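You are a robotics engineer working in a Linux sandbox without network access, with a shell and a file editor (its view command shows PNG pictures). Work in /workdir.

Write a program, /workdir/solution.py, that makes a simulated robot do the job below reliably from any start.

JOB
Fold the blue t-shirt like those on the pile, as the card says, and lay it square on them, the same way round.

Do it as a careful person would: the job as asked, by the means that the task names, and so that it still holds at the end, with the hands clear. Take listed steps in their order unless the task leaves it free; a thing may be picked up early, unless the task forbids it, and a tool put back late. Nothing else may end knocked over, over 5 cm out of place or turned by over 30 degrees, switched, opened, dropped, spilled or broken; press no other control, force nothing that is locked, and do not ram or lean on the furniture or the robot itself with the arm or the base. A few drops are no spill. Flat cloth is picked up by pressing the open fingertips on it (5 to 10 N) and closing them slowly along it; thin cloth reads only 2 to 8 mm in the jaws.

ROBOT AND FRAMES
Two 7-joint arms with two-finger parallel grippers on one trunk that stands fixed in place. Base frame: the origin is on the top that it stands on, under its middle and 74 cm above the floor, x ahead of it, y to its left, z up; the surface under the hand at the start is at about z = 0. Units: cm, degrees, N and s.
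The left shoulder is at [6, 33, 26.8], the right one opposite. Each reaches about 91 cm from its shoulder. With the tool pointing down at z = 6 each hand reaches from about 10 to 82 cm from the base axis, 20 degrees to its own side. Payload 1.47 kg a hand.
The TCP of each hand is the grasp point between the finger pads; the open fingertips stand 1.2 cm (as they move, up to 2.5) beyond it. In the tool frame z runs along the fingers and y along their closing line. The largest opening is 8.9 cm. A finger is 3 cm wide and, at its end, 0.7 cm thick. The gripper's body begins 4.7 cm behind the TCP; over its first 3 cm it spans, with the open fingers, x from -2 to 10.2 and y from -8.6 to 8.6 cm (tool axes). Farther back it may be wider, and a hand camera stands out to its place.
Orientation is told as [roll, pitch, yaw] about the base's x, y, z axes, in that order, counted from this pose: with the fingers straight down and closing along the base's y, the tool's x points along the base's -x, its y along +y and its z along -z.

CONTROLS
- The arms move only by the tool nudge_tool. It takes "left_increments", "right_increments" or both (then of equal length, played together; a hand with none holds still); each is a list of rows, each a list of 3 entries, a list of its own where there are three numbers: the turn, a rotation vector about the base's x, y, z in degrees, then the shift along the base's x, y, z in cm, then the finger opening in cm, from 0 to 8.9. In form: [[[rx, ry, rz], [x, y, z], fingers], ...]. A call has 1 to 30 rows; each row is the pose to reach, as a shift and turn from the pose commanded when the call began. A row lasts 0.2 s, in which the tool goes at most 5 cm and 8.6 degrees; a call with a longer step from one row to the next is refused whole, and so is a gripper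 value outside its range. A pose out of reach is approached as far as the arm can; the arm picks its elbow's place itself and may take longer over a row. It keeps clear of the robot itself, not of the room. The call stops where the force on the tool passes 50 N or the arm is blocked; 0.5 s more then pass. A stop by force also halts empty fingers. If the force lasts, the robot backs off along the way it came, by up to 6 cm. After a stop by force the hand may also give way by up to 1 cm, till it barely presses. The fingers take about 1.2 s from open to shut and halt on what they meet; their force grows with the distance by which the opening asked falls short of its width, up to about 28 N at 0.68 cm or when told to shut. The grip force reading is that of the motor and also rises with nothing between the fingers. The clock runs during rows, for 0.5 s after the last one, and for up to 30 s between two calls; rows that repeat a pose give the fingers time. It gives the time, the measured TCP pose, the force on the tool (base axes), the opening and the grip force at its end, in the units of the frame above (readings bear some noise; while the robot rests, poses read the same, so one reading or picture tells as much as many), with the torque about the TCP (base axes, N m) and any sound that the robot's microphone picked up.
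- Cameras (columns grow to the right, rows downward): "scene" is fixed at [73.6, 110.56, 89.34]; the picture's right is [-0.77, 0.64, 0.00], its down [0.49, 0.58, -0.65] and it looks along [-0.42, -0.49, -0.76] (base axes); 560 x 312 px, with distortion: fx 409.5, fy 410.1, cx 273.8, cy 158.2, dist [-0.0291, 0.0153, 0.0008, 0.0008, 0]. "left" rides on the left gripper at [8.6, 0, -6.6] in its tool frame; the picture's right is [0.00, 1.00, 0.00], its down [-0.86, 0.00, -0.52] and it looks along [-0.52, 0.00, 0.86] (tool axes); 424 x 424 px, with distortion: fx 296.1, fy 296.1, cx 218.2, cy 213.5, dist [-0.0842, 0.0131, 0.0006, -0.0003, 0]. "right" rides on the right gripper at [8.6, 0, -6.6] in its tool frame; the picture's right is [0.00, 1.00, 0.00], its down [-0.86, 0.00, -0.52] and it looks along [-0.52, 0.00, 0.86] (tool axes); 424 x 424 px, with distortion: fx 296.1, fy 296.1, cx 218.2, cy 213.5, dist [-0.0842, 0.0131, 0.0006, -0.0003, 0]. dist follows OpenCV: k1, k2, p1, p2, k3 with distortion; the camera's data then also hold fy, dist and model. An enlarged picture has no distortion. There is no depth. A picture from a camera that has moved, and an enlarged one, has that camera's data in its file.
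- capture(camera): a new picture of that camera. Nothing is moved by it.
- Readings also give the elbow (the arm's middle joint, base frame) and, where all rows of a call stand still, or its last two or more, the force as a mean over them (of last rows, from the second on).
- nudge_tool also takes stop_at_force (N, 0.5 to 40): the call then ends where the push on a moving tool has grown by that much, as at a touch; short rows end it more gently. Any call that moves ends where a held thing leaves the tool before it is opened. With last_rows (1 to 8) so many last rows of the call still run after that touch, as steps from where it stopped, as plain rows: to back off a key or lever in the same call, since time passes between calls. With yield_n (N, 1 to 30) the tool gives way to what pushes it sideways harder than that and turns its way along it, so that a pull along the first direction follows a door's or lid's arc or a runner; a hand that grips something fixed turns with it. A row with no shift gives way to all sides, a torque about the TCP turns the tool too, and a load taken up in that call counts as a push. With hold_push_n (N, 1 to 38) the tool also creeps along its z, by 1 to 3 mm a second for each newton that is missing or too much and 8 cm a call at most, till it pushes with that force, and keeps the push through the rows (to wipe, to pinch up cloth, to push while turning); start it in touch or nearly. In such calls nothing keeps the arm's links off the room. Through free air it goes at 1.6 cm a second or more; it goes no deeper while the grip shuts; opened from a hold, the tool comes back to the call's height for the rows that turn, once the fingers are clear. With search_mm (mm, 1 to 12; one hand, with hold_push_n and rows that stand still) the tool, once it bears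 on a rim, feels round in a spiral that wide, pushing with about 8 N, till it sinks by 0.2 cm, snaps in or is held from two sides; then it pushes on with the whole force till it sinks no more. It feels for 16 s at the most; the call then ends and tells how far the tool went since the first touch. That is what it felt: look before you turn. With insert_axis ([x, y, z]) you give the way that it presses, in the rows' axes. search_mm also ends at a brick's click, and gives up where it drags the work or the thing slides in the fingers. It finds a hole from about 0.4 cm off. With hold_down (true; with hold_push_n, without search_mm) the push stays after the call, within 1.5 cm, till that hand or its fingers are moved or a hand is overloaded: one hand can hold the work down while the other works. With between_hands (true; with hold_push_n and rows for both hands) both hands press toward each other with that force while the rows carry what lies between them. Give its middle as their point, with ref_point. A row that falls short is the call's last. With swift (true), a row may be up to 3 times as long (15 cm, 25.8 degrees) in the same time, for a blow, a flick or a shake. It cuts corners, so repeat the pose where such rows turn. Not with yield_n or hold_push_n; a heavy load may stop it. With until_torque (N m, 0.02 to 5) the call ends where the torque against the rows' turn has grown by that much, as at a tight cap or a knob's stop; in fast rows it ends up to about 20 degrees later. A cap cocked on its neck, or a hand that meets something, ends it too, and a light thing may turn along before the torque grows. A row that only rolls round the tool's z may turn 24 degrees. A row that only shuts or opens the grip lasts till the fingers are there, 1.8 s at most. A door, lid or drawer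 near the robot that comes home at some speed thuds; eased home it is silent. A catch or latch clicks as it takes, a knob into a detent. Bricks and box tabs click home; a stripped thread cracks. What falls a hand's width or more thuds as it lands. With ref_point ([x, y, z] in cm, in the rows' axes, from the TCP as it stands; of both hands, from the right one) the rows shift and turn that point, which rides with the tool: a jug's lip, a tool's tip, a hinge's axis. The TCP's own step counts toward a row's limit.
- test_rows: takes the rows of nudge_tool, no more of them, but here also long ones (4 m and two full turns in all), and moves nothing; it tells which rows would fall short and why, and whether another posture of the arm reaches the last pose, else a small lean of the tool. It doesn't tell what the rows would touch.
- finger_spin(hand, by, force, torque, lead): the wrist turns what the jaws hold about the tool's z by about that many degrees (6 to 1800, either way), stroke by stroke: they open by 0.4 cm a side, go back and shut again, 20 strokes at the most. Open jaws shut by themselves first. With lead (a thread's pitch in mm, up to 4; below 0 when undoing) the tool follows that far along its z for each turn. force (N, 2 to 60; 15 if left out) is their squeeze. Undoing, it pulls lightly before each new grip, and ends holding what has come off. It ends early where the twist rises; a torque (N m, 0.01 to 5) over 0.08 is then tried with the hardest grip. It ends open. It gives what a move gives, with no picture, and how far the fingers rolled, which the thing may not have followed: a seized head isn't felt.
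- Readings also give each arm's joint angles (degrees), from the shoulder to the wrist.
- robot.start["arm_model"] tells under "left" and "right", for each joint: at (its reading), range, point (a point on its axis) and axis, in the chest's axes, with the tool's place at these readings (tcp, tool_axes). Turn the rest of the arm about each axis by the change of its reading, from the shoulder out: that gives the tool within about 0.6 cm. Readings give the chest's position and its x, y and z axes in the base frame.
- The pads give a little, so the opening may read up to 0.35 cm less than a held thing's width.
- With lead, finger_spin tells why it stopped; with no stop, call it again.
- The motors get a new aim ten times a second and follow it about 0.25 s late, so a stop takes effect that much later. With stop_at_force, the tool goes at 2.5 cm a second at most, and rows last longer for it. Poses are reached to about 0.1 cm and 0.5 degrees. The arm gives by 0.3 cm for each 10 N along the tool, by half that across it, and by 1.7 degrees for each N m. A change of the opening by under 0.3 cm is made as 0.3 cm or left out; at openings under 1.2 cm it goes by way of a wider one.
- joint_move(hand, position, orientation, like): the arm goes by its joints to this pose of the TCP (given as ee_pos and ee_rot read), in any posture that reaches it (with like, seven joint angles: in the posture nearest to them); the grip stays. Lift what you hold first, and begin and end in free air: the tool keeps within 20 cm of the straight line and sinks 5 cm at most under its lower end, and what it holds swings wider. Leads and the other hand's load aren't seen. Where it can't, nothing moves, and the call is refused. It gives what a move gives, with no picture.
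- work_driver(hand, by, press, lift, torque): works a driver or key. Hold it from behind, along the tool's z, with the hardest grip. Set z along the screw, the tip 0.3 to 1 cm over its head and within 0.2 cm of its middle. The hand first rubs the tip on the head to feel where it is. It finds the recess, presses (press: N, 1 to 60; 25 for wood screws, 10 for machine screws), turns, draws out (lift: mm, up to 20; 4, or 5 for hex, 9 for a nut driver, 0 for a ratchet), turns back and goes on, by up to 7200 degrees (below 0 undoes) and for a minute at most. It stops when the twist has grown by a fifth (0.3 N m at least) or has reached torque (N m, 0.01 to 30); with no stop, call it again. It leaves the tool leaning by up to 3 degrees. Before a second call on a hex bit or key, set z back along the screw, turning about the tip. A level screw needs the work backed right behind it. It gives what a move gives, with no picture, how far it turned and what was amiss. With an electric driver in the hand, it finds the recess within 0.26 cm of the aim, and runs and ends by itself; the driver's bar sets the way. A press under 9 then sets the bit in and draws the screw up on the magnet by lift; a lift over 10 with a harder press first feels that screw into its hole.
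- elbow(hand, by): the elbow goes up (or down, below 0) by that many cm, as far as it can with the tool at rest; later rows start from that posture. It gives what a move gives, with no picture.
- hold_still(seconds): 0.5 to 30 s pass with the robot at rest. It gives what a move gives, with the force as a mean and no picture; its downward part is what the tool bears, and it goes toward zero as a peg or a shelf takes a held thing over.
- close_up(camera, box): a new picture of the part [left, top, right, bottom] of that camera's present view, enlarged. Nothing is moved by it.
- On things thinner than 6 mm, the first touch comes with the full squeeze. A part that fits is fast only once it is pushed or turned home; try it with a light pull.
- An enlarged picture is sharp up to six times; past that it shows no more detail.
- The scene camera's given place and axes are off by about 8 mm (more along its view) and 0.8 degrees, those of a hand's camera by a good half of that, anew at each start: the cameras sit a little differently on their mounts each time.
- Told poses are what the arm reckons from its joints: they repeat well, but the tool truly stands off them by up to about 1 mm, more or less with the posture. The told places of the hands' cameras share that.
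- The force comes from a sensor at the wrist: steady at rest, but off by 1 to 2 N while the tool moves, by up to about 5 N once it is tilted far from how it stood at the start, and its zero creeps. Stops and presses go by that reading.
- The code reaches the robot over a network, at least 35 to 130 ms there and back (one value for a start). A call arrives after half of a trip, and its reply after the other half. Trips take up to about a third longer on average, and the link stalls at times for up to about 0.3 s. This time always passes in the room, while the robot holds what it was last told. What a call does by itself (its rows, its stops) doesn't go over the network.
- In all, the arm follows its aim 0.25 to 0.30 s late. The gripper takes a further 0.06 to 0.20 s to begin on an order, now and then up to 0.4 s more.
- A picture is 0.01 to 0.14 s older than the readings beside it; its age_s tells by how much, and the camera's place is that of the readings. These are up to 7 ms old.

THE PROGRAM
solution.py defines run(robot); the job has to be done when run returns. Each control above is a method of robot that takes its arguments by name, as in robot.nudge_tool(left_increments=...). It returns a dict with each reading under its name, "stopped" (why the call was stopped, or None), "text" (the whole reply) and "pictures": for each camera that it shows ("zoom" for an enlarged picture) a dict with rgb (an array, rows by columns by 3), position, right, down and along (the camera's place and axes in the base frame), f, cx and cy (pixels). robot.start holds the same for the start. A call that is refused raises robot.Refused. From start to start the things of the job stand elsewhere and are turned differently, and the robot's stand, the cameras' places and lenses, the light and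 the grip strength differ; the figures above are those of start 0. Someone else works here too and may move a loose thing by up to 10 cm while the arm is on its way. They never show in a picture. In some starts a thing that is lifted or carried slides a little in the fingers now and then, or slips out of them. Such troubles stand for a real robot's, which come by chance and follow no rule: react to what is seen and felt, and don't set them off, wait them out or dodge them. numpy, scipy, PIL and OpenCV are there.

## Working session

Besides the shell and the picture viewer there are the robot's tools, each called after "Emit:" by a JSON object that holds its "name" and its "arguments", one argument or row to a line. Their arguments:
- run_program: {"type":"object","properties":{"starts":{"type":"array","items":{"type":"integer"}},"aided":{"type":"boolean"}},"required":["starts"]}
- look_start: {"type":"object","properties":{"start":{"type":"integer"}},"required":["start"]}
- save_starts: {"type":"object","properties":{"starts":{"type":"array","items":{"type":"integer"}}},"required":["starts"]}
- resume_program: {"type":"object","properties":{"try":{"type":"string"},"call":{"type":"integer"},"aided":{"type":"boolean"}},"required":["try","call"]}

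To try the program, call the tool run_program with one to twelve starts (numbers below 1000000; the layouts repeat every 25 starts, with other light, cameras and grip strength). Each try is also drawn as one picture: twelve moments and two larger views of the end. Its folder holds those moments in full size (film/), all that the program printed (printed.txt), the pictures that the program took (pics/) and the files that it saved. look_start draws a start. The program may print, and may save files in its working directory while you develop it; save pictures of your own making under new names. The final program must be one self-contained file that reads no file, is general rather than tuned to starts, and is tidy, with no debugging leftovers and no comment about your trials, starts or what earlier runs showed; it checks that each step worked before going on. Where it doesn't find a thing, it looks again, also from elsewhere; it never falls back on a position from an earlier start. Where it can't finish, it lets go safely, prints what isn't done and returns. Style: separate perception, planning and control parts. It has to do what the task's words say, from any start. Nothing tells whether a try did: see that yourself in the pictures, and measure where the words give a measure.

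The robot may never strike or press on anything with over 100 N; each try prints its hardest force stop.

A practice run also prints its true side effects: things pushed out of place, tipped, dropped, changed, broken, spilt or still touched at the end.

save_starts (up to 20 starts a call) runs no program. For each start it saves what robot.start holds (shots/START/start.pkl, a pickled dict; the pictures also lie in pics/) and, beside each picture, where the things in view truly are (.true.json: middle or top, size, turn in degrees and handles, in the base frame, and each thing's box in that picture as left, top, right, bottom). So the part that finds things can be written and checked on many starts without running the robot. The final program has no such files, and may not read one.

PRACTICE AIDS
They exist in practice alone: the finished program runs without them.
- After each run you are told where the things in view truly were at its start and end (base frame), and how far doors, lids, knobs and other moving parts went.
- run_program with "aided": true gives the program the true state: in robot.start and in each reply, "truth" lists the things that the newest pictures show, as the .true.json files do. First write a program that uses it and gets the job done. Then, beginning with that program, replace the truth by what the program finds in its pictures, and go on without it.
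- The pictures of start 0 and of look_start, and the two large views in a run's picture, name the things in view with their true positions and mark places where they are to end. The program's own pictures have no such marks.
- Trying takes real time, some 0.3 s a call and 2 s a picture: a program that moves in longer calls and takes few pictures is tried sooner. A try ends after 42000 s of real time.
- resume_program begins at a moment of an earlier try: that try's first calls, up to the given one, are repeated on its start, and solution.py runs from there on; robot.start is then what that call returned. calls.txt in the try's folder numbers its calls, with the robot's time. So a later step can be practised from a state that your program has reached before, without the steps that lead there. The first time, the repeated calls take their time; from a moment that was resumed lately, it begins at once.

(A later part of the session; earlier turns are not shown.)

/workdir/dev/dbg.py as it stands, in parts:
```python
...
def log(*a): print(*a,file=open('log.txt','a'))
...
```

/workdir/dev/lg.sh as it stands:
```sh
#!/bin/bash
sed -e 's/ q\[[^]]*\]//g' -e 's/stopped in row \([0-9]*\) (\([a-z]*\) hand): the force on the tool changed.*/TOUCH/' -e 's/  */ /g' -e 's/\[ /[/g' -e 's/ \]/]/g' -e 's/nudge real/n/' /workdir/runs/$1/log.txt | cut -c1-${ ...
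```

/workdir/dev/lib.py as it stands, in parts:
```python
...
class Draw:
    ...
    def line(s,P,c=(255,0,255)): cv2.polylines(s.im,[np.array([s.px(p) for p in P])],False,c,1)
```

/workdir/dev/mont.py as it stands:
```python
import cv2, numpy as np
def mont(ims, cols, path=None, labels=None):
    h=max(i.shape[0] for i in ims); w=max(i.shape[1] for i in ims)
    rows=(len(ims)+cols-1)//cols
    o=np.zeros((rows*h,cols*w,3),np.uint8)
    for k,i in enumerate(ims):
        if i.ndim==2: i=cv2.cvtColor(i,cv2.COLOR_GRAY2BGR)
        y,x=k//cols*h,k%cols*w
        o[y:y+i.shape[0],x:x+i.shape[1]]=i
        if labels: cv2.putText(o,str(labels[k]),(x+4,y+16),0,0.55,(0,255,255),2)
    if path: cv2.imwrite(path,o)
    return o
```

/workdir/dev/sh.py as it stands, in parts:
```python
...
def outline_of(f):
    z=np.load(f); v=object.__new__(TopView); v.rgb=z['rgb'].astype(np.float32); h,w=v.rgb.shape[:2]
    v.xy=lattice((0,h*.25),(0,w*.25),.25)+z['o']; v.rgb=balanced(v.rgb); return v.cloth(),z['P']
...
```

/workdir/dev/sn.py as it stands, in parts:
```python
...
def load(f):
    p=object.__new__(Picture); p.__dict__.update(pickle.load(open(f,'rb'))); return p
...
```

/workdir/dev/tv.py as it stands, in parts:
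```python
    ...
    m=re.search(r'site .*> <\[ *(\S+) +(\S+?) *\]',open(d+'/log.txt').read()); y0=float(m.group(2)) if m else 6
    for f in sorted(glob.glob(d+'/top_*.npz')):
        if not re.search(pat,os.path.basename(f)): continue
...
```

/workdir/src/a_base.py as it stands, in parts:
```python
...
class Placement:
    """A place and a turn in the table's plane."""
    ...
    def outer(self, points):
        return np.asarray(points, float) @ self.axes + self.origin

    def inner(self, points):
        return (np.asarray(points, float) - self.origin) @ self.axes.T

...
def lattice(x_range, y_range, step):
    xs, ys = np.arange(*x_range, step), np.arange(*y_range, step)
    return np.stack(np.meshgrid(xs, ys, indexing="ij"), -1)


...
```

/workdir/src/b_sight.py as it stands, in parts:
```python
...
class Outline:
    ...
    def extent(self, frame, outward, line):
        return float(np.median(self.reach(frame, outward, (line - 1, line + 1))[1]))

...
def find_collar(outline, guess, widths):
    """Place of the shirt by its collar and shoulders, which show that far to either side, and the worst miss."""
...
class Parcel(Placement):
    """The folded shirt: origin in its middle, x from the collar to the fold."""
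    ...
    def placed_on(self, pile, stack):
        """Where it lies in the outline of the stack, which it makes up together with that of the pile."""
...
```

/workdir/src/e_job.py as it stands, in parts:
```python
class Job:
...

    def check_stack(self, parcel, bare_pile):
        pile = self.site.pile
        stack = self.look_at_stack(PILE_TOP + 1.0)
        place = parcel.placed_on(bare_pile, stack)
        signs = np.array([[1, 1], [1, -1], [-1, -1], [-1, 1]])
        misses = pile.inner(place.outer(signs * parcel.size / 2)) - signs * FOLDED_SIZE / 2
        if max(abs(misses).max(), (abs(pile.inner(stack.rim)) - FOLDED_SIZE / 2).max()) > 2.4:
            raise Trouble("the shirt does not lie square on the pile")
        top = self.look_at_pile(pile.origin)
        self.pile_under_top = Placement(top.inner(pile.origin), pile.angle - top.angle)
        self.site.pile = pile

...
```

View /workdir/v/a.png

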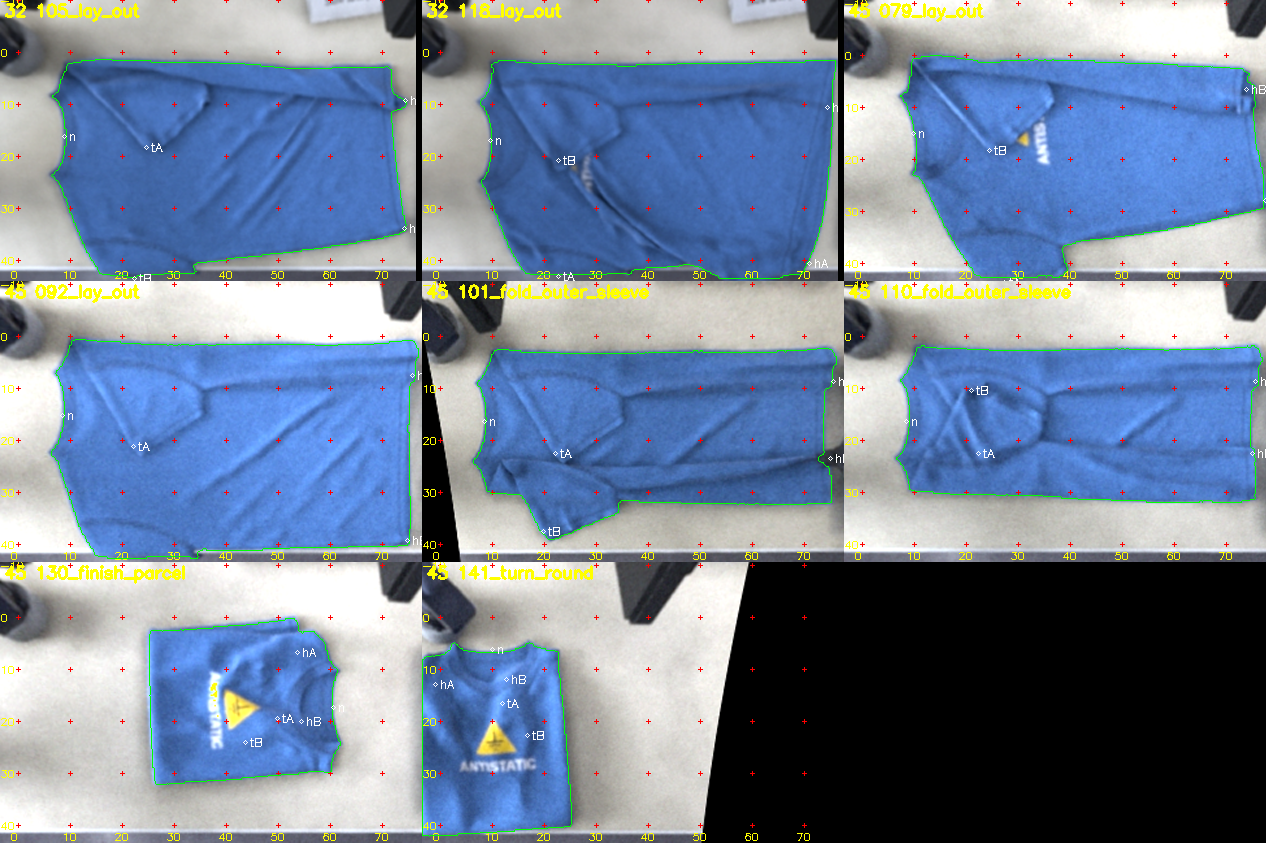

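```bash
cd /workdir; for d in runs/031_* runs/032_*; do s=$(basename $d); echo "== $s"; dev/lg.sh $s 150 | grep -E '^ (frame|inner|outer)|= lay_out|sideways|= finish_parcel|= bulge|= folding_line|find_sleeve' | head -14 | sed -e 's/ frame//' -e 's/ = //' | tr '\n' ';' | sed -e 's/lay_out//g' -e 's/miss//g'; echo; done
```

```text
== 031_start28
 <[16.8 6.9] 4.2 >; <[17.9 7.] 1.2 >; <[17.9 7.] 1.2 >  0.8 len 67.75 corner [24. 68.3]; inner [15.4 14.8 14.5 14.2 14.2 14.2 14.2 14. 14.5 14.2]; outer [22.2 25.2 25.2 25.2 25. 24.8 24.5 24.5 24.5 24.5];find_sleeve_tip (23.7 15.9); <[18.8 7.3] 0.4 >  0.3 len 67.5 corner ; inner [15. 14.8 14.5 14.5 14.5 14.8 14.8 15. 15.2 15.]; outer [14.2 14.2 13.8 13.8 14. 14.2 14.5 14.2 14.6 15.2];folding_line <[19.9 -0.2] 1.3 >;sideways_shift -0.1;
== 031_start44
 <[12.4 9.8] 3.0 >; <[9.8 8.2] -0.6 >; <[9.8 8.2] -0.6 >  0.6 len 66.75 corner [23.6 67.2]; inner [13.8 13.5 13.5 13.5 13.5 13.8 13.8 14.2 14.2 14.2]; outer [22.9 27.2 27.5 26.8 24.8 24.8 24.5 24.2 24. 24.];find_sleeve_tip (23.9 15.5); <[10.5 8.8] -0.8 >  0.5 len 66.5 corner ; inner [13.5 13.2 13.4 13.5 13.5 13.6 14. 14. 13.9 14.2]; outer [13.5 13.8 14. 13.8 14.2 14.5 14.5 14.5 14.5 14.];folding_line <[10.6 5.] -0.6 >;sideways_shift 0.9;bulge 0.2;finish_parcel <[12.3 48.9] -88.9 [36.4 29.]>;
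== 031_start50
 <[34.8 -10.9] 7.7 >;
== 031_start61
 <[29.4 -12.5] 0.7 >; <[27.2 -12.4] -1.2 >; <[27.2 -12.4] -1.2 >  0.9 len 67.25 corner [24. 68.3]; inner [13.2 13.5 13. 13. 13. 13.5 13.5 14. 14. 14.5]; outer [23.1 25.2 25.2 24.5 25. 25.2 25.2 25. 25. 24.5];find_sleeve_tip (27.2 15.5); <[28. -11.9] -1.3 >  0.7 len 67.0 corner ; inner [13. 13.2 12.8 13. 13.1 13.2 13.5 13.5 14. 14.1]; outer [14.8 15.2 15.5 15.5 15.5 15.2 15. 15. 14.5 14.2];folding_line <[32.6 -39.] 2.2 >;sideways_shift 1.2;bulge 0.2;finish_parcel <[31. 4.2] -87.0 [36.1 29.7]>;
== 032_start27
 <[15.9 7.8] 3.9 >; <[15.8 6.9] -0.1 >; <[15.8 6.9] -0.1 >  0.8 len 67.25 corner [23.6 67.2]; inner [14. 13.6 13.2 13. 13. 13.2 13.2 13.2 13.2 13.8]; outer [21.8 26.9 27.2 26.5 24.2 23.8 24. 24. 23.8 23.8];find_sleeve_tip (22.8 15.9); <[16.6 7.6] -0.1 >  0.4 len 67.0 corner ; inner [13.5 13.2 12.8 12.8 13. 13. 13. 12.8 12.8 13.2]; outer [14.5 14.2 14.2 14.2 14. 13.8 13.8 13.2 13.2 13.];folding_line <[19.7 0.1] 2.5 >;sideways_shift -1.6;bulge 0.5;finish_parcel <[15.5 42.6] -85.8 [36.3 28.]>;
== 032_start29
 <[10.6 9.1] 5.9 >; <[10.6 8.1] -0.1 >; <[10.6 8.1] -0.1 >  0.7 len 68.5 corner [24.2 69.1]; inner [14.8 14.8 14.5 14.2 14. 14.2 14.2 14.2 14.2 14.5]; outer [22. 27. 27. 26.8 25. 25. 25. 25. 25. 25.];find_sleeve_tip (21.6 16.4); <[11.6 8.8] 0.8 >  0.6 len 68.0 corner ; inner [14. 14. 13.8 13.5 13.5 13.5 13.2 13.2 13.2 13.2]; outer [14. 14. 14. 14.2 14.2 14.2 14.5 14.2 13.8 13.5];folding_line <[11.8 5.6] 0.9 >;sideways_shift -0.5;bulge 0.5;finish_parcel <[10. 49.3] -87.8 [37.1 29.]>;
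== 032_start30
 <[19.8 5.] 3.3 >; <[18.5 3.7] 0.2 >; <[18.5 3.7] 0.2 >  0.7 len 65.75 corner [23. 65.5]; inner [14. 13.8 13.5 13.5 13.8 13.8 13.8 14. 14. 14.5]; outer [21.6 24. 23.8 24. 24. 24. 24. 24. 24. 23.5];find_sleeve_tip (26.4 18.0); <[19.8 4.3] 1.4 >  0.4 len 65.0 corner ; inner [14. 13.8 13.5 13.2 13.2 13.2 13.2 13.1 13.2 13.5]; outer [13.5 13.5 13.8 14. 13.8 14. 13.8 13.8 13.5 13.2];folding_line <[20. -0.7] 1.4 >;sideways_shift -0.2;bulge 0.2;finish_parcel <[18.7 42.5] -85.6 [36.5 27.6]>;
== 032_start32
 <[16.3 7.] 4.4 >;
== 032_start34
 <[12.2 8.5] 1.8 >; <[10.9 8.] 0.6 >; <[10.9 8.] 0.6 >  0.7 len 67.0 corner [23.7 67.4]; inner [14. 14. 13.8 13.2 13.5 13.5 13.2 13. 13.2 13.5]; outer [22.8 26.8 26.5 26.5 24.5 24.2 24.1 24.2 24. 24.];find_sleeve_tip (22.3 15.8); <[11.6 8.7] 0.0 >  0.5 len 66.5 corner ; inner [13.5 13.5 13.2 13.2 13.2 13.2 13. 13. 13. 13.]; outer [14.2 14.2 14.2 14.2 14.2 14. 14. 13.8 13.5 13.2];folding_line <[12.3 6.1] 0.7 >;sideways_shift -0.8;bulge 0.5;finish_parcel <[10.4 49.4] -87.6 [36.1 29.]>;
== 032_start37
 <[11.8 9.5] 1.9 >; <[10.6 8.1] -0.5 >; <[10.6 8.1] -0.5 >  0.9 len 65.75 corner [23.1 65.8]; inner [14.2 14.2 13.8 14. 14. 14. 14. 14.2 14.5 15.]; outer [21.5 26.8 27. 26.2 24.2 24.2 23.8 23.5 23.2 23.];find_sleeve_tip (22.2 16.2); <[11.4 8.6] -0.2 >  0.5 len 65.25 corner ; inner [13.8 13.8 13.2 13.5 13.5 13.5 13.8 13.8 14. 14.8]; outer [13.5 13.8 13.8 14. 14.2 14.6 14.5 14.5 14.5 14.2];folding_line <[11.6 5.8] -0.1 >;sideways_shift 0.4;bulge 0.4;finish_parcel <[12.8 51.] -84.2 [37.2 28.9]>;
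== 032_start39
 <[11.6 8.6] 4.2 >; <[10.4 8.6] -0.6 >; <[10.4 8.6] -0.6 >  0.9 len 68.0 corner [23.9 68.]; inner [14. 13.8 13.8 13.8 13.8 13.8 14. 14. 14. 14.2]; outer [22.5 27.1 27.1 26.5 24.8 24.2 24. 24. 24. 24.2];find_sleeve_tip (23.0 16.1); <[11.3 9.1] -0.2 >  0.4 len 67.5 corner ; inner [13.5 13.5 13.2 13.2 13.5 13.2 13.2 13.2 13.2 13.5]; outer [13.8 13.8 14. 14. 14.2 14.2 14. 14. 14. 13.8];folding_line <[11.7 6.2] 0.2 >;sideways_shift 0.1;bulge 0.2;finish_parcel <[11.8 50.5] -85.7 [36.7 28.7]>;
== 032_start41
 <[16.8 8.7] 3.4 >; <[14.7 7.3] -0.9 >; <[14.7 7.3] -0.9 >  0.5 len 66.5 corner [23.6 67.2]; inner [14. 14. 13.8 13.8 13.8 13.5 13.5 13.5 13.8 14.]; outer [22.2 27.2 27.1 26.8 24.5 24.5 24.5 24.5 24.5 24.];find_sleeve_tip (22.4 15.8); <[15.6 7.9] -1.7 >  0.4 len 66.0 corner ; inner [13.8 14.1 13.9 14. 14.2 14.2 14.2 14.2 14.5 14.8]; outer [13.8 13.8 13.5 13.2 13.5 14. 14.2 14.2 14.2 14.8];folding_line <[19.7 -0.1] 1.9 >;sideways_shift 0.4;bulge 0.5;finish_parcel <[16.7 42.7] -84.9 [35.1 30.2]>;
== 032_start42
 <[14.1 8.9] 3.2 >; <[12.3 7.8] 1.2 >; <[12.3 7.8] 1.2 >  0.8 len 67.0 corner [23.6 67.3]; inner [14.8 14.2 14. 13.5 13.5 13.4 13.2 13. 13.2 13.2]; outer [22.6 25.8 25.8 25.8 24.5 24.8 24.5 24.5 24.2 24.2];find_sleeve_tip (22.2 16.0); <[13.5 8.5] 1.2 >  0.6 len 66.5 corner ; inner [14.4 14.2 13.9 13.8 13.5 13.5 13.2 13.2 13. 13.2]; outer [14. 13.5 13.8 13.5 14.2 14. 14. 13.8 13.5 13.];folding_line <[18.6 -5.2] 5.0 >;sideways_shift 1.6;bulge 0.2;finish_parcel <[14.3 37.2] -82.6 [36. 28.9]>;
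== 032_start43
 <[17.2 8.3] 7.7 >; <[15.8 6.6] -0.2 >; <[15.8 6.6] -0.2 >  0.8 len 68.5 corner [24. 68.5]; inner [14.2 14. 13.8 13.8 13.8 14. 14. 14. 14.2 14.2]; outer [22.2 27. 27. 26.5 25. 25.2 25. 25. 24.8 24.5];find_sleeve_tip (22.8 16.0); <[16.8 7.3] 0.1 >  0.4 len 67.5 corner ; inner [14. 13.8 13.5 13.5 13.5 13.8 13.8 14. 14. 14.2]; outer [13.8 14.2 14.2 14. 14.2 14.5 14.5 14.5 14.2 14.];folding_line <[20.1 -0.3] 2.9 >;
== 032_start45
 <[15.4 8.3] 7.9 >; <[14.8 6.8] -0.8 >; <[14.8 6.8] -0.8 >  0.8 len 68.25 corner [24. 68.4]; inner [14.2 14. 13.5 13.8 13.5 13.8 14. 14. 13.8 14.2]; outer [23.1 27.5 27.5 27. 25.8 25.8 25.2 25. 25. 24.5];find_sleeve_tip (22.4 16.1); <[15.6 7.1] -1.2 >  0.5 len 67.5 corner ; inner [13.8 13.8 13.2 13.5 13.5 14. 14.2 14.2 14.2 14.5]; outer [14. 14.2 14.2 14.2 14.5 14.8 15. 15. 15. 14.5];folding_line <[19.8 0.7] 2.4 >;sideways_shift -0.8;bulge 0.5;finish_parcel <[15.9 43.2] -85.6 [36.7 30.]>;
== 032_start49
 <[10.8 8.6] 4.4 >; <[10.4 7.5] 0.1 >; <[10.4 7.5] 0.1 >  0.8 len 68.125 corner [23.9 68.]; inner [14. 13.8 13.4 13.2 13.5 13.8 13.8 13.8 13.8 14.2]; outer [22.1 27. 27.2 26.8 25. 25. 25. 25. 24.9 24.5];find_sleeve_tip (21.6 16.3); <[11.5 8.] 0.8 >  0.4 len 67.75 corner ; inner [13.8 13.2 13. 13. 13. 13.2 13.2 13.2 13.2 13.8]; outer [14. 14.2 14.5 14.5 14.5 14.5 14.5 14.5 14.1 13.5];folding_line <[11.9 6.2] 1.1 >;sideways_shift 0.4;bulge 0.4;finish_parcel <[11.8 48.5] -88.8 [35.4 29.]>;
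```

```bash
cd /workdir; f=$(ls shots/0/pics/*scene*.true.json 2>/dev/null || ls shots/*/pics/*scene*.true.json | head -1); python - <<EOF
import json
for t in json.load(open("$f")) if isinstance(json.load(open("$f")),list) else json.load(open("$f"))['things']: print(t)
EOF
cat dev/k1.py; cat dev/ed.py; cat dev/mock.py | head -80; for s in 30 37; do head -1 runs/032_start$s/log.txt; grep site runs/032_start$s/log.txt; done
```

```text
{'name': 'blue t-shirt', 'centre': [33.4, 38.8, 4.3], 'corners': [[28.3, 24.7, 0.6], [42.7, 32.3, 6.9], [39.9, 51.5, 2.5], [21.8, 45.7, 1.2]], 'top_z': 11.4, 'own_corners': [[37.2, 39.0, 0.3], [40.5, 34.8, 0.2], [27.5, 32.5, 0.1], [27.4, 50.9, 0.1]], 'lies_open': 0.13, 'neck': [33.6, 39.3, 0.9], 'box': [181, 103, 274, 179]}
{'name': 'folded blue t-shirt', 'centre': [39.8, 71.0, 2.9], 'size': [28.6, 37.2, 2.0], 'yaw': 85.0, 'tilt': 0, 'foot_top_z': [2.0, 3.9], 'box': [190, 163, 362, 314]}
{'name': 'folded blue t-shirt', 'centre': [38.2, 72.4, 0.9], 'size': [28.6, 37.2, 2.0], 'yaw': 83.0, 'tilt': 0, 'foot_top_z': [-0.4, 2.2], 'box': [234, 180, 363, 315]}
def run(robot):
    j=Job(robot); log(time.ctime()); j.survey(); s=j.site; a=j.arms; log('site',s.edge,fmt(s.pile),fmt(s.bed),'stand',fmt(s.stand))
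    def up(st,z=8.5):
        return {k:(Aim(at(v.tip,max(v.tip[2],z))).after(v) if k in HANDS and v.tip is not None else v) for k,v in st.items()}
    def mv(name,*sts):
        log('--',name)
        try: a.move(*[up(x) for x in sts])
        except Trouble as e: log(e)
    def test(name,st):
        aims={h:st[h].after(a.aims[h]) for h in HANDS if h in st}
        rows=a.leg({h:a.aims[h] for h in aims},aims,12,1); o={h:a.measured(h) for h in aims}
        inc={h+'_increments':[[(r[h][1]*o[h][1].inv()).as_rotvec(degrees=True).tolist(),(r[h][0]-o[h][0]).tolist(),float(r[h][2])] for r in rows] for h in aims}
        log('TEST',name,robot.test_rows(**inc)['text'][:250].replace('\n',' '))
    def rest(): j.view_from(s.overview('left'))
    try:
        rest()
        strip=Placement(s.bed.origin+[1,0],0); strip.hem=strip.outer([0,59.5])
        spots=both(np.array([-12.3,0]),np.array([12.6,0])); start=Placement(strip.outer([0,4.5]),0); travel=2*(FOLD_LENGTH-4.5)-FOLD_LOSS
        line=folding_line(s,strip,start.origin,travel)
        mv('approach',{h:Aim(at(start.outer(p),14),0,3.8,0) for h,p in spots.items()})
        mv('back',*drawing_back(start,line,spots)); a.picture('scene')
        co=carrying_over(s,line,spots,travel); mv('over',*co); a.picture('scene'); test('land',co[-1]); test('wipe',{h:Aim(co[-1][h].tip+[0,5,0]) for h in HANDS})
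        mv('wipe',{h:Aim(co[-1][h].tip+[0,5,0]) for h in HANDS},{h:Aim(co[-1][h].tip+[0,5,12]) for h in HANDS})
        rest()
        parcel=Placement(line.outer([0,travel+4.5-18]),-90); parcel.mark=Placement([1,0],0)
        mv('stroke',*stroking_collar(parcel,2)); rest()
        path=turning_path(s,parcel,s.stand); log(fmt(path))
        g=a.levelled('right',Aim(at(parcel.outer([3,-2]),0),parcel.angle+90,WIDE,0)); mv('to slide',{'right':g})
        for p in path:
            mv('slide',{'right':Aim(at(p.outer([3,-2]),0),g.yaw+p.angle-parcel.angle)})
        j.view_from(Site.lookout(s.stand.origin,48))
        parcel=s.stand; pile=s.loading(parcel)
        sp={'left':np.array([-8.7,12.5]),'right':np.array([15.4,12.5])}
        gr={h:a.levelled(h,Aim(at(parcel.outer(p),0.8),parcel.angle,4.5,8*parcel.axes[1])) for h,p in sp.items()}
        mv('stack grip',gr); test('stack grip',gr); mv('tow',*towing(parcel,pile,sp)); a.picture('scene'); 
        mv('up',{h:Aim(a.aims[h].tip+[0,1.5,12]) for h in HANDS})
        j.view_from(Site.lookout(pile.origin,52))
        s.pile=pile
        for i in range(3):
            if distance(s.pile.origin,s.home.origin)<2.8: break
            side,shift=next_push(s); behind=unit(side); st=s.pile.origin+side+4.7*behind; en=st-4*behind+shift
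            mv('push',{"left": Aim(at(st, 16), 45 + wrap(bearing(side) - 45, 180), WIDE, 15 * behind)}); test('low',{'left':Aim(at(st,-.5))})
            mv('mid',{'left':Aim(at((st+en)/2,8.5))}); test('low',{'left':Aim(at((st+en)/2,-.5))})
            mv('end',{'left':Aim(at(en,8.5))}); test('low',{'left':Aim(at(en,-.5))})
            s.pile=Placement(s.pile.origin+shift,s.pile.angle)
    except Exception: log(traceback.format_exc()[-900:])
    log('END',time.ctime())
import os
os.chdir('/workdir')
def sub(f,a,b,n=1):
    s=open(f).read(); assert s.count(a)>=1,(f,a); open(f,'w').write(s.replace(a,b) if n==0 else s.replace(a,b,n))
def between(f,a,b,new):
    s=open(f).read(); i=s.index(a); j=s.index(b,i) if b else len(s); open(f,'w').write(s[:i]+new+s[j:])
A,B,C,D,E=['src/'+x for x in('a_base.py','b_sight.py','c_plan.py','d_control.py','e_job.py')]
import os,sys,shutil,pickle,json,glob
shutil.rmtree('/tmp/mock',ignore_errors=True); os.makedirs('/tmp/mock'); os.chdir('/tmp/mock')
exec(compile(open('/workdir/solution.py').read(),'/workdir/solution.py','exec'))
START=int(sys.argv[1]) if len(sys.argv)>1 else 13
def png(f,a):
    d=json.load(open(f[:-4]+'.json')); d['rgb']=cv2.imread(f)[...,::-1]; return Picture(d,a.to_base.inv())
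class R:
    class Refused(Exception): pass
    def __init__(s): s.start=pickle.load(open(f'/workdir/shots/{START}/start.pkl','rb')); s.s=dict(s.start,text='',stopped=None)
    def joint_move(s,hand,position,orientation,like): s.s=dict(s.s); s.s[hand+'_ee_pos']=position; s.s[hand+'_ee_rot']=orientation; return s.s
    def hold_still(s,seconds): return s.s
    def nudge_tool(s,**k):
        s.s=dict(s.s); s.s['stopped']=None
        for h in HANDS:
            rows=k.get(h+'_increments')
            if not rows: continue
            P=np.array([[0,0,0]]+[r[1] for r in rows]); Q=Rotation.from_rotvec([[0,0,0]]+[r[0] for r in rows],degrees=True)
            assert np.linalg.norm(np.diff(P,axis=0),axis=1).max()<=5 and np.degrees((Q[1:]*Q[:-1].inv()).magnitude()).max()<=8.6
            r=rows[-1]
            if 'stop_at_force' in k: r=rows[min(len(rows)//2,13)]; s.s['stopped']='touch'
            s.s[h+'_ee_pos']=list(np.add(s.s[h+'_ee_pos'],r[1])); s.s[h+'_opening']=max(r[2],0.82)
            s.s[h+'_ee_rot']=list((Rotation.from_rotvec(r[0],degrees=True)*Rotation.from_euler('xyz',s.s[h+'_ee_rot'],degrees=True)).as_euler('xyz',degrees=True))
            n=len(rows)
        s.s['clock']=round(s.s['clock']+0.2*n+0.6,1); return s.s
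PICS=sorted(glob.glob(f'/workdir/keep/p{START}/*_left.png'))[1:]
def inpoly(p,q):
    r=np.zeros(len(q),bool)
    for a,b in zip(p,np.roll(p,1,0)): r^=((a[1]>q[:,1])!=(b[1]>q[:,1]))&(q[:,0]<(b[0]-a[0])*(q[:,1]-a[1])/(b[1]-a[1]+1e-9)+a[0])
    return r
class Fake:
    def __init__(s,polys,mark=None): s.polys=polys; s.mark=mark
    def colours(s,P):
        xy=P[...,:2].reshape(-1,2); rgb=np.zeros((len(xy),3),np.float32)+[170,160,150]
        for p in s.polys: rgb[inpoly(p,xy)]=[40,70,130]
        for m in s.mark or []:
            q=m.inner(xy); rgb[np.linalg.norm(q,axis=1)<2.8]=[200,170,30]; rgb[(abs(q[:,0]-6)<1)&(abs(q[:,1])<6)]=[200,200,200]
        return rgb.reshape(P.shape)
def rect(p,h): return p.outer(np.array(h)*[[1,1],[1,-1],[-1,-1],[-1,1]])
cnt={}
def pic(a,cam):
    st=DEV['step']; cnt[st]=n=cnt.get(st,0)+1
    if st=='survey': return png(PICS[n-1],a)
    s=J.site; b=s.bed
    if st=='slide_pile' and n%2==0: s.pile=GOAL[0]
    if st=='push_pile_home': s.pile=s.home
    polys=[rect(s.pile,PILE_HALF)]; marks=[Placement(s.pile.outer(PRINT_ON_PILE),s.pile.angle)]
    half=SHOULDER_LINE.tolist()+[[27.5,28],[23,27],[23.4,66.7]]
    if st in('open_out','take_end','take_tail'): polys+=[b.outer([[0,20],[10,30],[0,45],[-10,30]])]
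    if st=='drape' and n==1: polys+=[b.outer([[-12,8],[20,15],[20,58],[-12,68]])]
    if st=='drape' and n>1: polys+=[Placement(b.outer([0,22]),49).outer(half[:-1]+[[-10,10],[-7.7,0]])]
    if st=='lay_out':
        polys+=[b.outer(half+[[-14,66.7],[-14,3.3],[-7.6,0]])]
        if cam!='scene' and n<=2: marks+=[Placement(b.outer([0,18]),90)]
    if st=='fold_outer_sleeve' and n==1: polys+=[b.outer(half[:5]+[[20,8],[14,14],[14,66.7],[-14,66.7],[-14,3.3],[-7.6,0]])]
    if st=='fold_outer_sleeve' and n>1: polys+=[b.outer(half[:5]+[[14,66.7],[-14,66.7],[-14,3.3],[-7.6,0]])]
    if st in('turn_round','finish_parcel'):
        p=Placement(b.outer([0,45]),-90) if st=='finish_parcel' else s.stand
        polys+=[rect(p,[18,14])]; marks+=[Placement(p.outer([0,0]),p.angle)]
    return Fake(polys,marks)
Arms.picture=pic
GOAL=[None]; _sp=Job.slide_pile
def sp(j,g): GOAL[0]=g; cnt['slide_pile']=0; _sp(j,g)
Job.slide_pile=sp
_init=Job.__init__
def init(j,r):
    global J; _init(j,r); J=j
Job.__init__=init
run(R())
Mon Jan  4 04:25:48 2027
site 41.89611060544279 <[18.1 58.4] -2.6 > <[18.4  2.9] 0.0 >
Mon Jan  4 04:25:27 2027
site 36.939630273486166 <[15.6 64.1] 3.9 > <[10.9  7.6] 0.0 >
```

```bash
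cd /workdir/dev; cat sh.py; sed -n 1,60p lib.py; cat ../runs/032_start29/pics/004_left.json | head -c 600; ls ../runs/032_start29/pics | tail -30 | tr '\n' ' '; ls ../runs/032_start29/film
```

```text
from lib import *
import types
def outline_of(f):
    z=np.load(f); v=object.__new__(TopView); v.rgb=z['rgb'].astype(np.float32); h,w=v.rgb.shape[:2]
    v.xy=lattice((0,h*.25),(0,w*.25),.25)+z['o']; v.rgb=balanced(v.rgb); return v.cloth(),z['P']
if __name__=='__main__':
  ims=[];names=[]
  for f in [x for g in sys.argv[1:] for x in sorted(glob.glob('/workdir/runs/'+g+'/top_*drape.npz'))]:
    o,P=outline_of(f); c=max(o.corners(),key=lambda c:c.origin[0]-0.1*c.width); tip=c.origin
    seam = SLEEVE_TIP - SHOULDER
    ring = tip + np.linalg.norm(seam) * heading(np.arange(-75.0, -135.0, -0.5)).T
    turn = Placement([0, 0], bearing(tip - ring[(o.depth(ring) > 0).argmax()]) - bearing(seam))
    s = Placement(tip - turn.outer(SLEEVE_TIP), turn.angle)
    marks = np.concatenate([along(SHOULDER_LINE[:2])[::-1] * [-1, 1], along(SHOULDER_LINE)])
    d=o.depth(s.outer(marks)); print(f[14:],round(s.angle),round(c.width),d.min().round(1),d.max().round(1),'neck',s.inner(P[4,:2]),'tB',s.inner(P[2,:2]),bool(find_shoulder(o,tip)),bool(find_hem(o,o.view.xy[-1,0,0]-24)))
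    if not find_hem(o,o.view.xy[-1,0,0]-24):
        y=o.view.xy[0,0,1]; D=Draw(o.view,(y+21,y+111),1.5); D.outline(o); D.line(s.outer(marks)); D.dot(s.outer(SHOULDER_GRIP)); ims.append(D.im); names.append(f[14:-4])
  mont(ims,3,'/workdir/v/a.png',names)
import glob,pickle,sys,json,re,os
for _f in sorted(glob.glob('/workdir/src/[a-e]_*.py')): exec(compile(open(_f).read(),_f,'exec'))
from mont import mont
np.set_printoptions(precision=1,suppress=True,linewidth=200)
def load(f):
    p=object.__new__(Picture); p.__dict__.update(pickle.load(open(f,'rb'))); return p
def bgr(p): return np.ascontiguousarray(p.rgb[...,::-1])
def shoulders(ang): return {'left':spin(-ang).apply([6,33,26.8]),'right':spin(-ang).apply([6,-33,26.8])}
def loadpng(f,ang=0):
    d=json.load(open(f[:-4]+'.json')); d['rgb']=cv2.imread(f)[...,::-1]; return Picture(d,spin(-ang))
class Draw:
    def __init__(s,view,yr,k=1.25,gain=1.4):
        j0,j1=[int((y-view.xy[0,0,1])/view.STEP) for y in yr]; j0=max(j0,0); s.j=(j0,j1); s.k=k; s.view=view
        s.o=view.xy[0,j0]; s.im=cv2.resize(np.clip(view.rgb[:,j0:j1,::-1]*gain,0,255).astype(np.uint8),None,fx=k,fy=k,interpolation=cv2.INTER_CUBIC)
        for x in range(-20,70,10):
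            for y in range(-60,120,10): cv2.drawMarker(s.im,s.px([x,y]),(0,0,255),0,4); cv2.putText(s.im,str(y),(s.px([x,y])[0]-8,s.im.shape[0]-3),0,0.35,(0,255,255))
            cv2.putText(s.im,str(x),(0,s.px([x,0])[1]+4),0,0.35,(0,255,255))
    def px(s,p): q=(np.asarray(p)[:2]-s.o)/s.view.STEP*s.k; return int(round(q[1])),int(round(q[0]))
    def outline(s,o,c=(0,255,0)):
        m=cv2.resize(o.mask[:,s.j[0]:s.j[1]].astype(np.uint8),s.im.shape[1::-1],interpolation=cv2.INTER_NEAREST)
        cv2.drawContours(s.im,cv2.findContours(m,0,1)[0],-1,c,1)
    def dot(s,p,c=(0,255,255),t=None,r=3):
        cv2.circle(s.im,s.px(p),r,c,1)
        if t is not None: cv2.putText(s.im,str(t),tuple(np.add(s.px(p),4).tolist()),0,0.4,c)
    def line(s,P,c=(255,0,255)): cv2.polylines(s.im,[np.array([s.px(p) for p in P])],False,c,1)
{"position": [40.01, 40.71, 70.1], "right": [0.2588, -0.9659, 0.0022], "down": [-0.9654, -0.2586, 0.0338], "along": [-0.0321, -0.0109, -0.9994], "f": 296.1, "cx": 218.2, "cy": 213.5, "fy": 296.1, "dist": [-0.0842, 0.0131, 0.0006, -0.0003, 0], "model": "radial", "age_s": 0.051}116_right.json 116_right.png 126_left.json 126_left.png 127_scene.json 127_scene.png 139_scene.json 139_scene.png 144_left.json 144_left.png 152_left.json 152_left.png 162_left.json 162_left.png 165_left.json 165_left.png 173_left.json 173_left.png 180_left.json 180_left.png 182_left.json 182_left.png 189_scene.json 189_scene.png 193_left.json 193_left.png 199_left.json 199_left.png 202_scene.json 202_scene.png 00_0s.png
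01_29s.png
02_50s.png
03_80s.png
04_108s.png
05_145s.png
06_171s.png
07_223s.png
08_283s.png
09_346s.png
10_411s.png
11_453s.png
```

```bash
cd /workdir/dev; cat > ov.py <<'EOF'
# ov.py RUNGLOB : parcel before, bare pile, stack, with true pile rectangle
from sh import *
ims=[];names=[]
def rect(p,h): return p.outer(np.array(h)*[[1,1],[1,-1],[-1,-1],[-1,1],[1,1]])
for d in [x for g in sys.argv[1:] for x in sorted(glob.glob('/workdir/runs/'+g))]:
    fs=sorted(glob.glob(d+'/top_*.npz')); L=open(d+'/log.txt').read()
    for i,f in enumerate(fs):
        if 'check_stack' not in f: continue
        n=int(os.path.basename(f).split('_')[1]); T=L[:L.index(f'#{n} pic')]
        m=re.findall(r'PILE \[ *(\S+) +(\S+?) *\] (\S+)',T)[-1]; true=Placement([float(m[0]),float(m[1])],float(m[2]))
        st,P=outline_of(f); bare,_=outline_of(fs[i-1]); po,P0=outline_of(fs[i-2]); parcel=Parcel(po); pl=parcel.placed_on(bare,st)
        print(d[-7:],'placed',true.inner(pl.origin),round(pl.angle-true.angle,1),'size',parcel.size)
        # rigid fit of true points
        A=P0[:,:2];B=P[:,:2]; print('   pts before',parcel.inner(A).ravel()); print('   moved     ',(true.inner(B)-parcel.inner(A)).ravel())
        for o,nm in((bare,'bare'),(st,'stack')):
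            print('  ',nm,'-y',np.array([o.extent(true,-90,x) for x in(-13,0,15)]),'+y',np.array([o.extent(true,90,-x) for x in(-13,0,15)]),'+x',np.array([o.extent(true,0,y) for y in(-11,0,11)]),'-x',np.array([o.extent(true,180,-y) for y in(-12,-7.5,0,7.5,12)]))
            y=o.view.xy[0,0,1]; D=Draw(o.view,(y+3,y+49),1.8); D.line(rect(true,[18.6,14.3]),(0,255,255))
            if nm=='stack': D.line(rect(pl,parcel.size/2))
            ims.append(D.im[40:]); names.append(d[-2:]+nm)
mont(ims,4,'/workdir/v/a.png',names)
EOF
PYTHONPATH=.:$PYTHONPATH python ov.py '032_start[23]*' 032_start4[12]
```

```text
start29 placed [ 1.1 -1.3] 3.8 size [36.2 28.4]
   pts before [-11.3  -6.   -9.8   5.2  -4.4   7.6  -7.3   4.1 -17.7   1.1]
   moved      [ 1.1 -1.9 -0.1 -0.7 -0.  -0.5  0.2 -1.5  1.2 -0.7]
   bare -y [13.9 13.6 13.5] +y [14.2 13.5 13.2] +x [17.5 18.  17.5] -x [14.8 17.  15.9 17.  14.6]
   stack -y [15.6 15.5 14.5] +y [13.9 13.8 14. ] +x [18.6 19.  18.5] -x [15.9 16.6 16.2 16.9 15.2]
start30 placed [ 0.9 -1.3] 4.7 size [36.2 27.5]
   pts before [-10.3  -4.6  -9.4   3.4  -1.4   8.6  -6.4   5.1 -16.9   0.7]
   moved      [ 0.9 -2.6  0.2 -1.  -0.  -0.7  0.1 -1.6  0.9 -1.8]
   bare -y [13.5 13.2 13. ] +y [13.9 13.2 13.5] +x [17.2 17.6 17.2] -x [14.2 16.8 15.5 16.8 14.6]
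   stack -y [16.  15.2 13.8] +y [13.5 13.  13.8] +x [19.2 18.8 18. ] -x [15.  16.4 15.5 17.1 16.2]
start34 placed [ 0.4 -0.6] 3.2 size [35.6 28.8]
   pts before [-10.9  -4.9 -10.2   7.7  -0.5   7.4  -5.2   4.4 -16.7   0.7]
   moved      [ 0.5 -2.  -0.1 -0.6 -0.2 -0.5 -0.4 -1.5  0.3 -1. ]
   bare -y [13.6 13.5 13.2] +y [13.8 13.2 13.2] +x [17.  17.5 17. ] -x [14.2 16.5 15.5 16.4 14.4]
   stack -y [16.  15.  13.5] +y [13.9 14.  14.2] +x [18.8 18.  17.8] -x [15.1 16.9 15.8 17.5 16.2]
start37 placed [ 1.6 -1.4] 5.4 size [36.9 28.5]
   pts before [ -9.8  -6.   -9.5   4.6  -3.9   3.9  -5.3   4.2 -16.6   1.2]
   moved      [ 1.9 -4.2  0.9  0.7  0.9 -1.7  0.2 -2.3  1.1 -1.7]
   bare -y [13.5 13.5 13.2] +y [14.  13.5 13.2] +x [17.5 17.8 17.5] -x [14.5 16.6 15.5 16.8 14.5]
   stack -y [15.1 15.8 14.5] +y [13.6 13.2 14. ] +x [20.6 19.6 19.2] -x [14.5 16.5 15.2 17.1 15.8]
start39 placed [ 1.  -0.5] 3.3 size [36.5 28.9]
   pts before [-11.1  -6.9 -10.4   3.4  -2.    4.3  -4.2   4.6 -16.8   0.8]
   moved      [ 1.6 -1.4  0.6 -0.5  0.3 -0.3  0.3 -0.8  1.4 -0.6]
   bare -y [13.8 13.5 13.2] +y [14.  13.5 13.2] +x [17.2 17.8 17.5] -x [14.5 16.8 15.8 16.9 14.6]
   stack -y [14.5 15.  13.8] +y [14.2 14.5 14.4] +x [20.  19.  18.5] -x [14.8 16.8 15.4 17.  15.6]
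start41 placed [ 0.7 -1. ] 0.8 size [35.3 30.1]
   pts before [-11.2  -8.  -10.5   7.5  -1.3   9.4  -7.   -6.  -16.5   1.2]
   moved      [ 0.9 -2.2  0.5 -1.   0.6 -1.4  0.8 -1.9  0.8 -1.4]
   bare -y [13. 13. 13.] +y [14.2 13.5 13.2] +x [17.  17.8 17.5] -x [14.2 16.2 15.5 16.8 14.5]
   stack -y [15.  15.2 15.2] +y [14.  13.8 13. ] +x [18.4 18.  18.2] -x [15.2 16.9 15.2 17.  15.8]
start42 placed [ 0.5 -0.4] 2.4 size [35.4 29.1]
   pts before [-12.7  -4.8 -10.6   7.8  -0.8  10.5  -5.2   3.4 -16.4   0.5]
   moved      [ 1.1 -1.3 -0.1 -0.3 -0.  -0.1  0.2 -1.   0.6 -0.7]
   bare -y [13.5 13.2 12.8] +y [13.9 13.5 13.5] +x [17.2 17.5 17.2] -x [14.2 16.6 15.5 16.6 14.5]
   stack -y [15.5 15.2 13.8] +y [14.4 14.5 14.1] +x [18.2 18.  17.5] -x [14.5 16.8 15.2 17.1 15.8]
```

View /workdir/v/a.png

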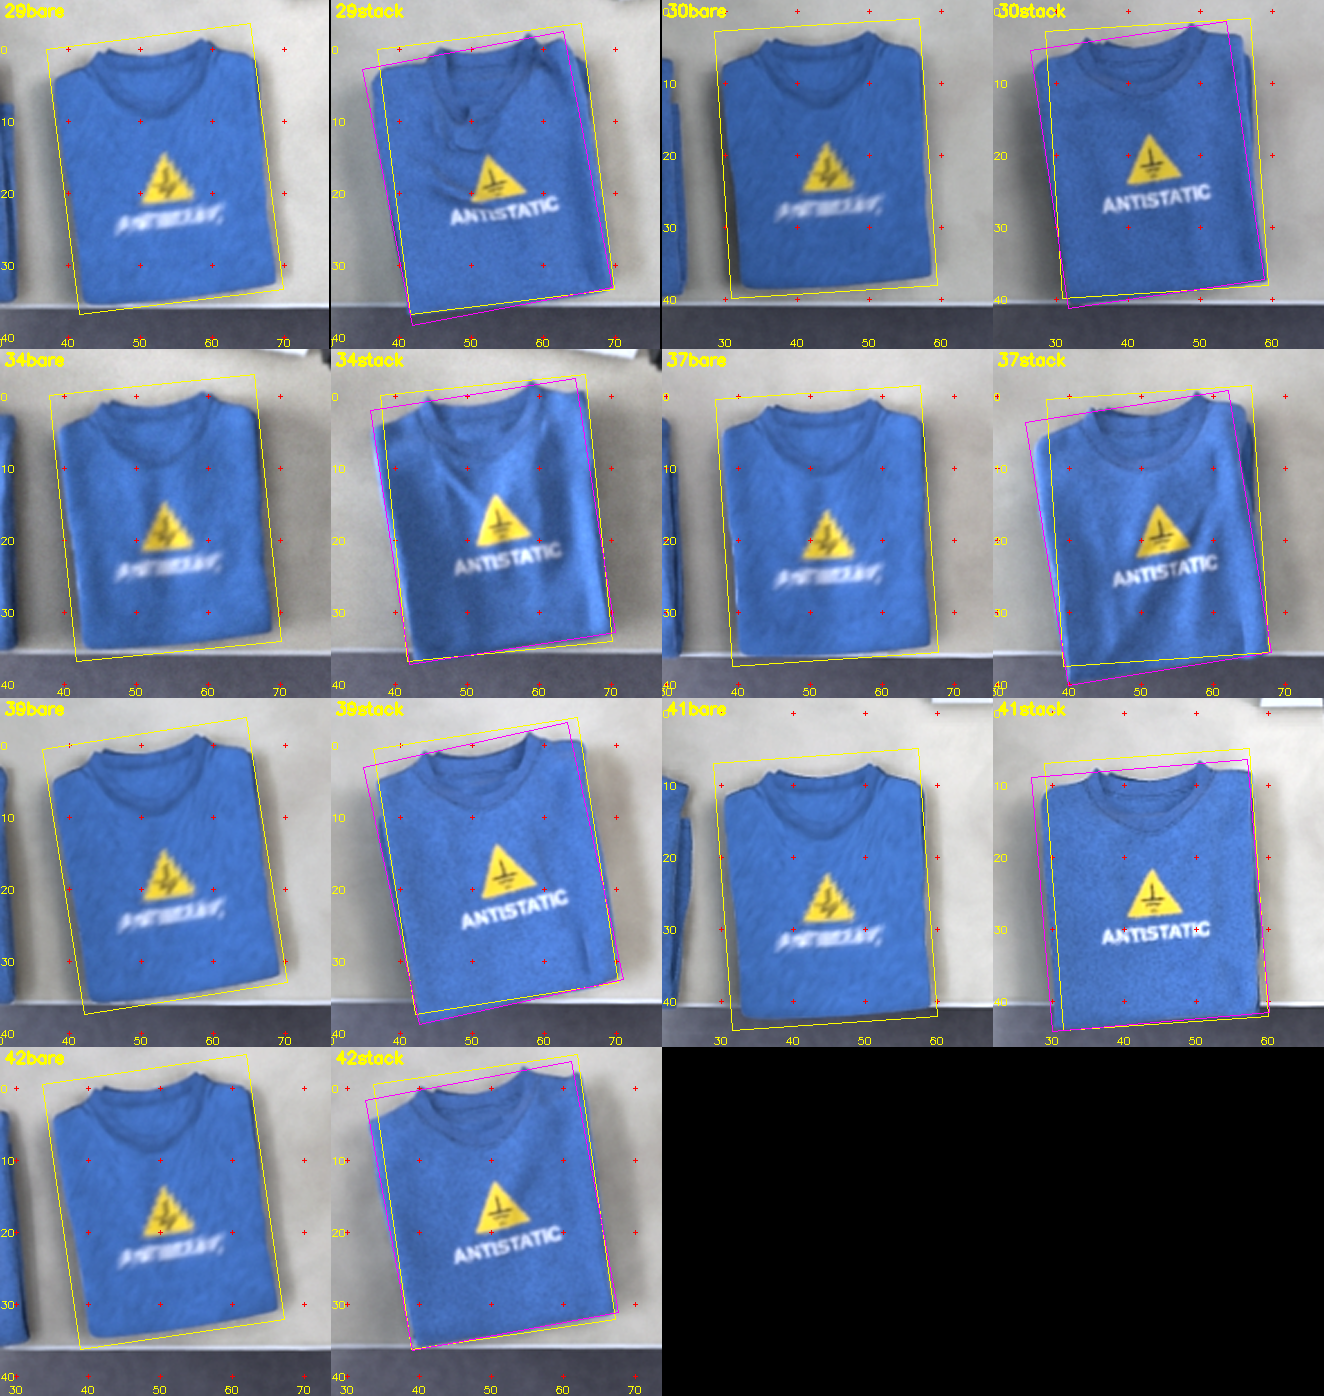

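```bash
cd /workdir/dev; cat > /tmp/y.py <<'EOF'
from sh import *
ims=[];names=[]
for f in sorted(glob.glob('/workdir/runs/03[12]*/top_*finish*.npz')):
    o,P=outline_of(f); p=Parcel(o)
    xs=np.array([-14,-13,-12,-10,-8,-4,4,14])
    c,miss=find_collar(o,Placement(p.outer([-p.size[0]/2,0]),p.angle-90),(-9,9))
    print(f[14:25],p.size,'neck',p.inner(P[4,:2]),'collar',p.inner(c.origin),round(c.angle+90-p.angle,1),round(miss,1),'mark',p.mark.origin,round(p.mark.angle,1))
    print('     -y',np.array([o.extent(p,-90,x) for x in xs]),'+y',np.array([o.extent(p,90,-x) for x in xs]))
    g=lattice((-21,21),(-18,18),0.14); idx=((p.outer(g)-o.view.xy[0,0])/0.25).astype(np.float32)
    ims.append(np.clip(cv2.remap(o.view.rgb,idx[...,1],idx[...,0],cv2.INTER_CUBIC)[...,::-1]*1.5,0,255).astype(np.uint8)); names.append(f[14:25])
mont(ims,5,'/workdir/v/a.png',names)
EOF
PYTHONPATH=.:$PYTHONPATH python /tmp/y.py
```

```text
031_start28 [35.  31.5] neck [-15.8   0.7] collar [-17.3   0.6] -2.5 0.3 mark [1.8 0.5] 2.0
     -y [15.1 15.2 15.2 15.5 15.2 15.5 15.5 15.2] +y [14.9 15.2 15.5 15.5 15.8 15.5 15.5 15.2]
031_start44 [36.4 28.9] neck [-17.2   1.6] collar [-18.2   1.8] 2.8 0.4 mark [0.1 0.7] 2.0
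     -y [13.  13.1 13.  13.5 14.2 14.5 14.2 14.5] +y [13.6 13.2 13.5 13.5 13.8 13.5 14.2 14.2]
031_start61 [36.2 29.7] neck [-16.3   0.3] collar [-18.2   0.3] 1.0 0.4 mark [0.4 0.7] -1.5
     -y [13.8 13.8 13.6 14.6 14.8 14.8 14.5 14.5] +y [14.5 14.5 14.5 14.  14.2 14.5 14.8 14.5]
032_start27 [36.4 28. ] neck [-16.8   0.8] collar [-18.1   0.9] -3.2 0.3 mark [0.8 0.2] 1.5
     -y [13.8 13.8 13.5 13.8 13.8 14.  13.8 13.5] +y [14.  13.8 13.2 13.2 13.2 13.5 13.8 13.8]
032_start29 [37.2 29. ] neck [-17.3   0.6] collar [-18.7   0.4] 1.0 1.0 mark [0.5 0.6] 0.0
     -y [14.2 14.2 14.5 14.5 14.4 14.2 14.  14.1] +y [14.2 14.1 13.9 14.  14.  14.  14.2 14.2]
032_start30 [36.5 27.7] neck [-16.9   0.8] collar [-18.3   0.8] 0.5 0.3 mark [ 0.6 -0.4] 1.0
     -y [13.8 13.5 13.4 13.2 13.2 13.5 13.5 13.8] +y [13.2 13.2 13.2 13.4 13.8 13.8 13.8 13.5]
032_start34 [36.1 29. ] neck [-17.1   0.8] collar [-17.9   0.7] 0.8 0.4 mark [0.8 0.5] 1.0
     -y [13.8 14.  14.2 14.5 14.2 14.4 13.8 14.2] +y [14.5 14.2 14.1 14.  14.  14.  14.  14.2]
032_start37 [37.3 29. ] neck [-17.3   1. ] collar [-18.6   1.1] -1.0 0.3 mark [0.1 0. ] 2.0
     -y [14.  14.  14.  14.1 14.2 14.2 14.  14.5] +y [13.2 13.2 13.5 13.5 14.2 14.2 14.4 14.2]
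032_start39 [36.7 28.8] neck [-16.9   0.9] collar [-18.3   0.9] 0.2 0.3 mark [0.6 0.3] 2.0
     -y [13.5 13.5 13.4 13.8 14.  13.8 14.  14.2] +y [13.8 13.8 13.8 13.8 13.8 14.  14.  14.2]
032_start41 [35.2 30.2] neck [-15.7   1.1] collar [-17.3   1.1] -3.2 0.4 mark [ 1.2 -0.4] 1.5
     -y [13.6 13.8 13.6 15.  15.  14.6 14.5 14.5] +y [13.8 13.4 13.1 14.2 14.8 14.9 14.9 14. ]
032_start42 [36. 29.] neck [-16.3   0.6] collar [-17.8   0.6] 2.0 0.5 mark [1.6 0.4] 4.0
     -y [13.9 14.2 14.2 14.  14.1 14.4 14.2 14.5] +y [14.4 14.4 14.4 14.2 14.2 14.2 14.2 14.2]
032_start45 [36.8 30.1] neck [-17.2   2.9] collar [-18.7   3.3] -0.5 1.2 mark [1.2 1.4] -2.5
     -y [12.1 12.2 12.5 15.  14.9 14.8 14.8 14.8] +y [14.8 14.6 14.5 14.8 14.8 14.8 14.8 14.5]
032_start49 [35.5 29.1] neck [-16.2   1.6] collar [-17.7   1.2] -0.8 0.6 mark [1.  0.3] 1.5
     -y [13.2 13.5 13.8 14.  14.2 14.5 14.2 14. ] +y [14.4 14.  14.  14.  14.  14.2 14.2 14.5]
```

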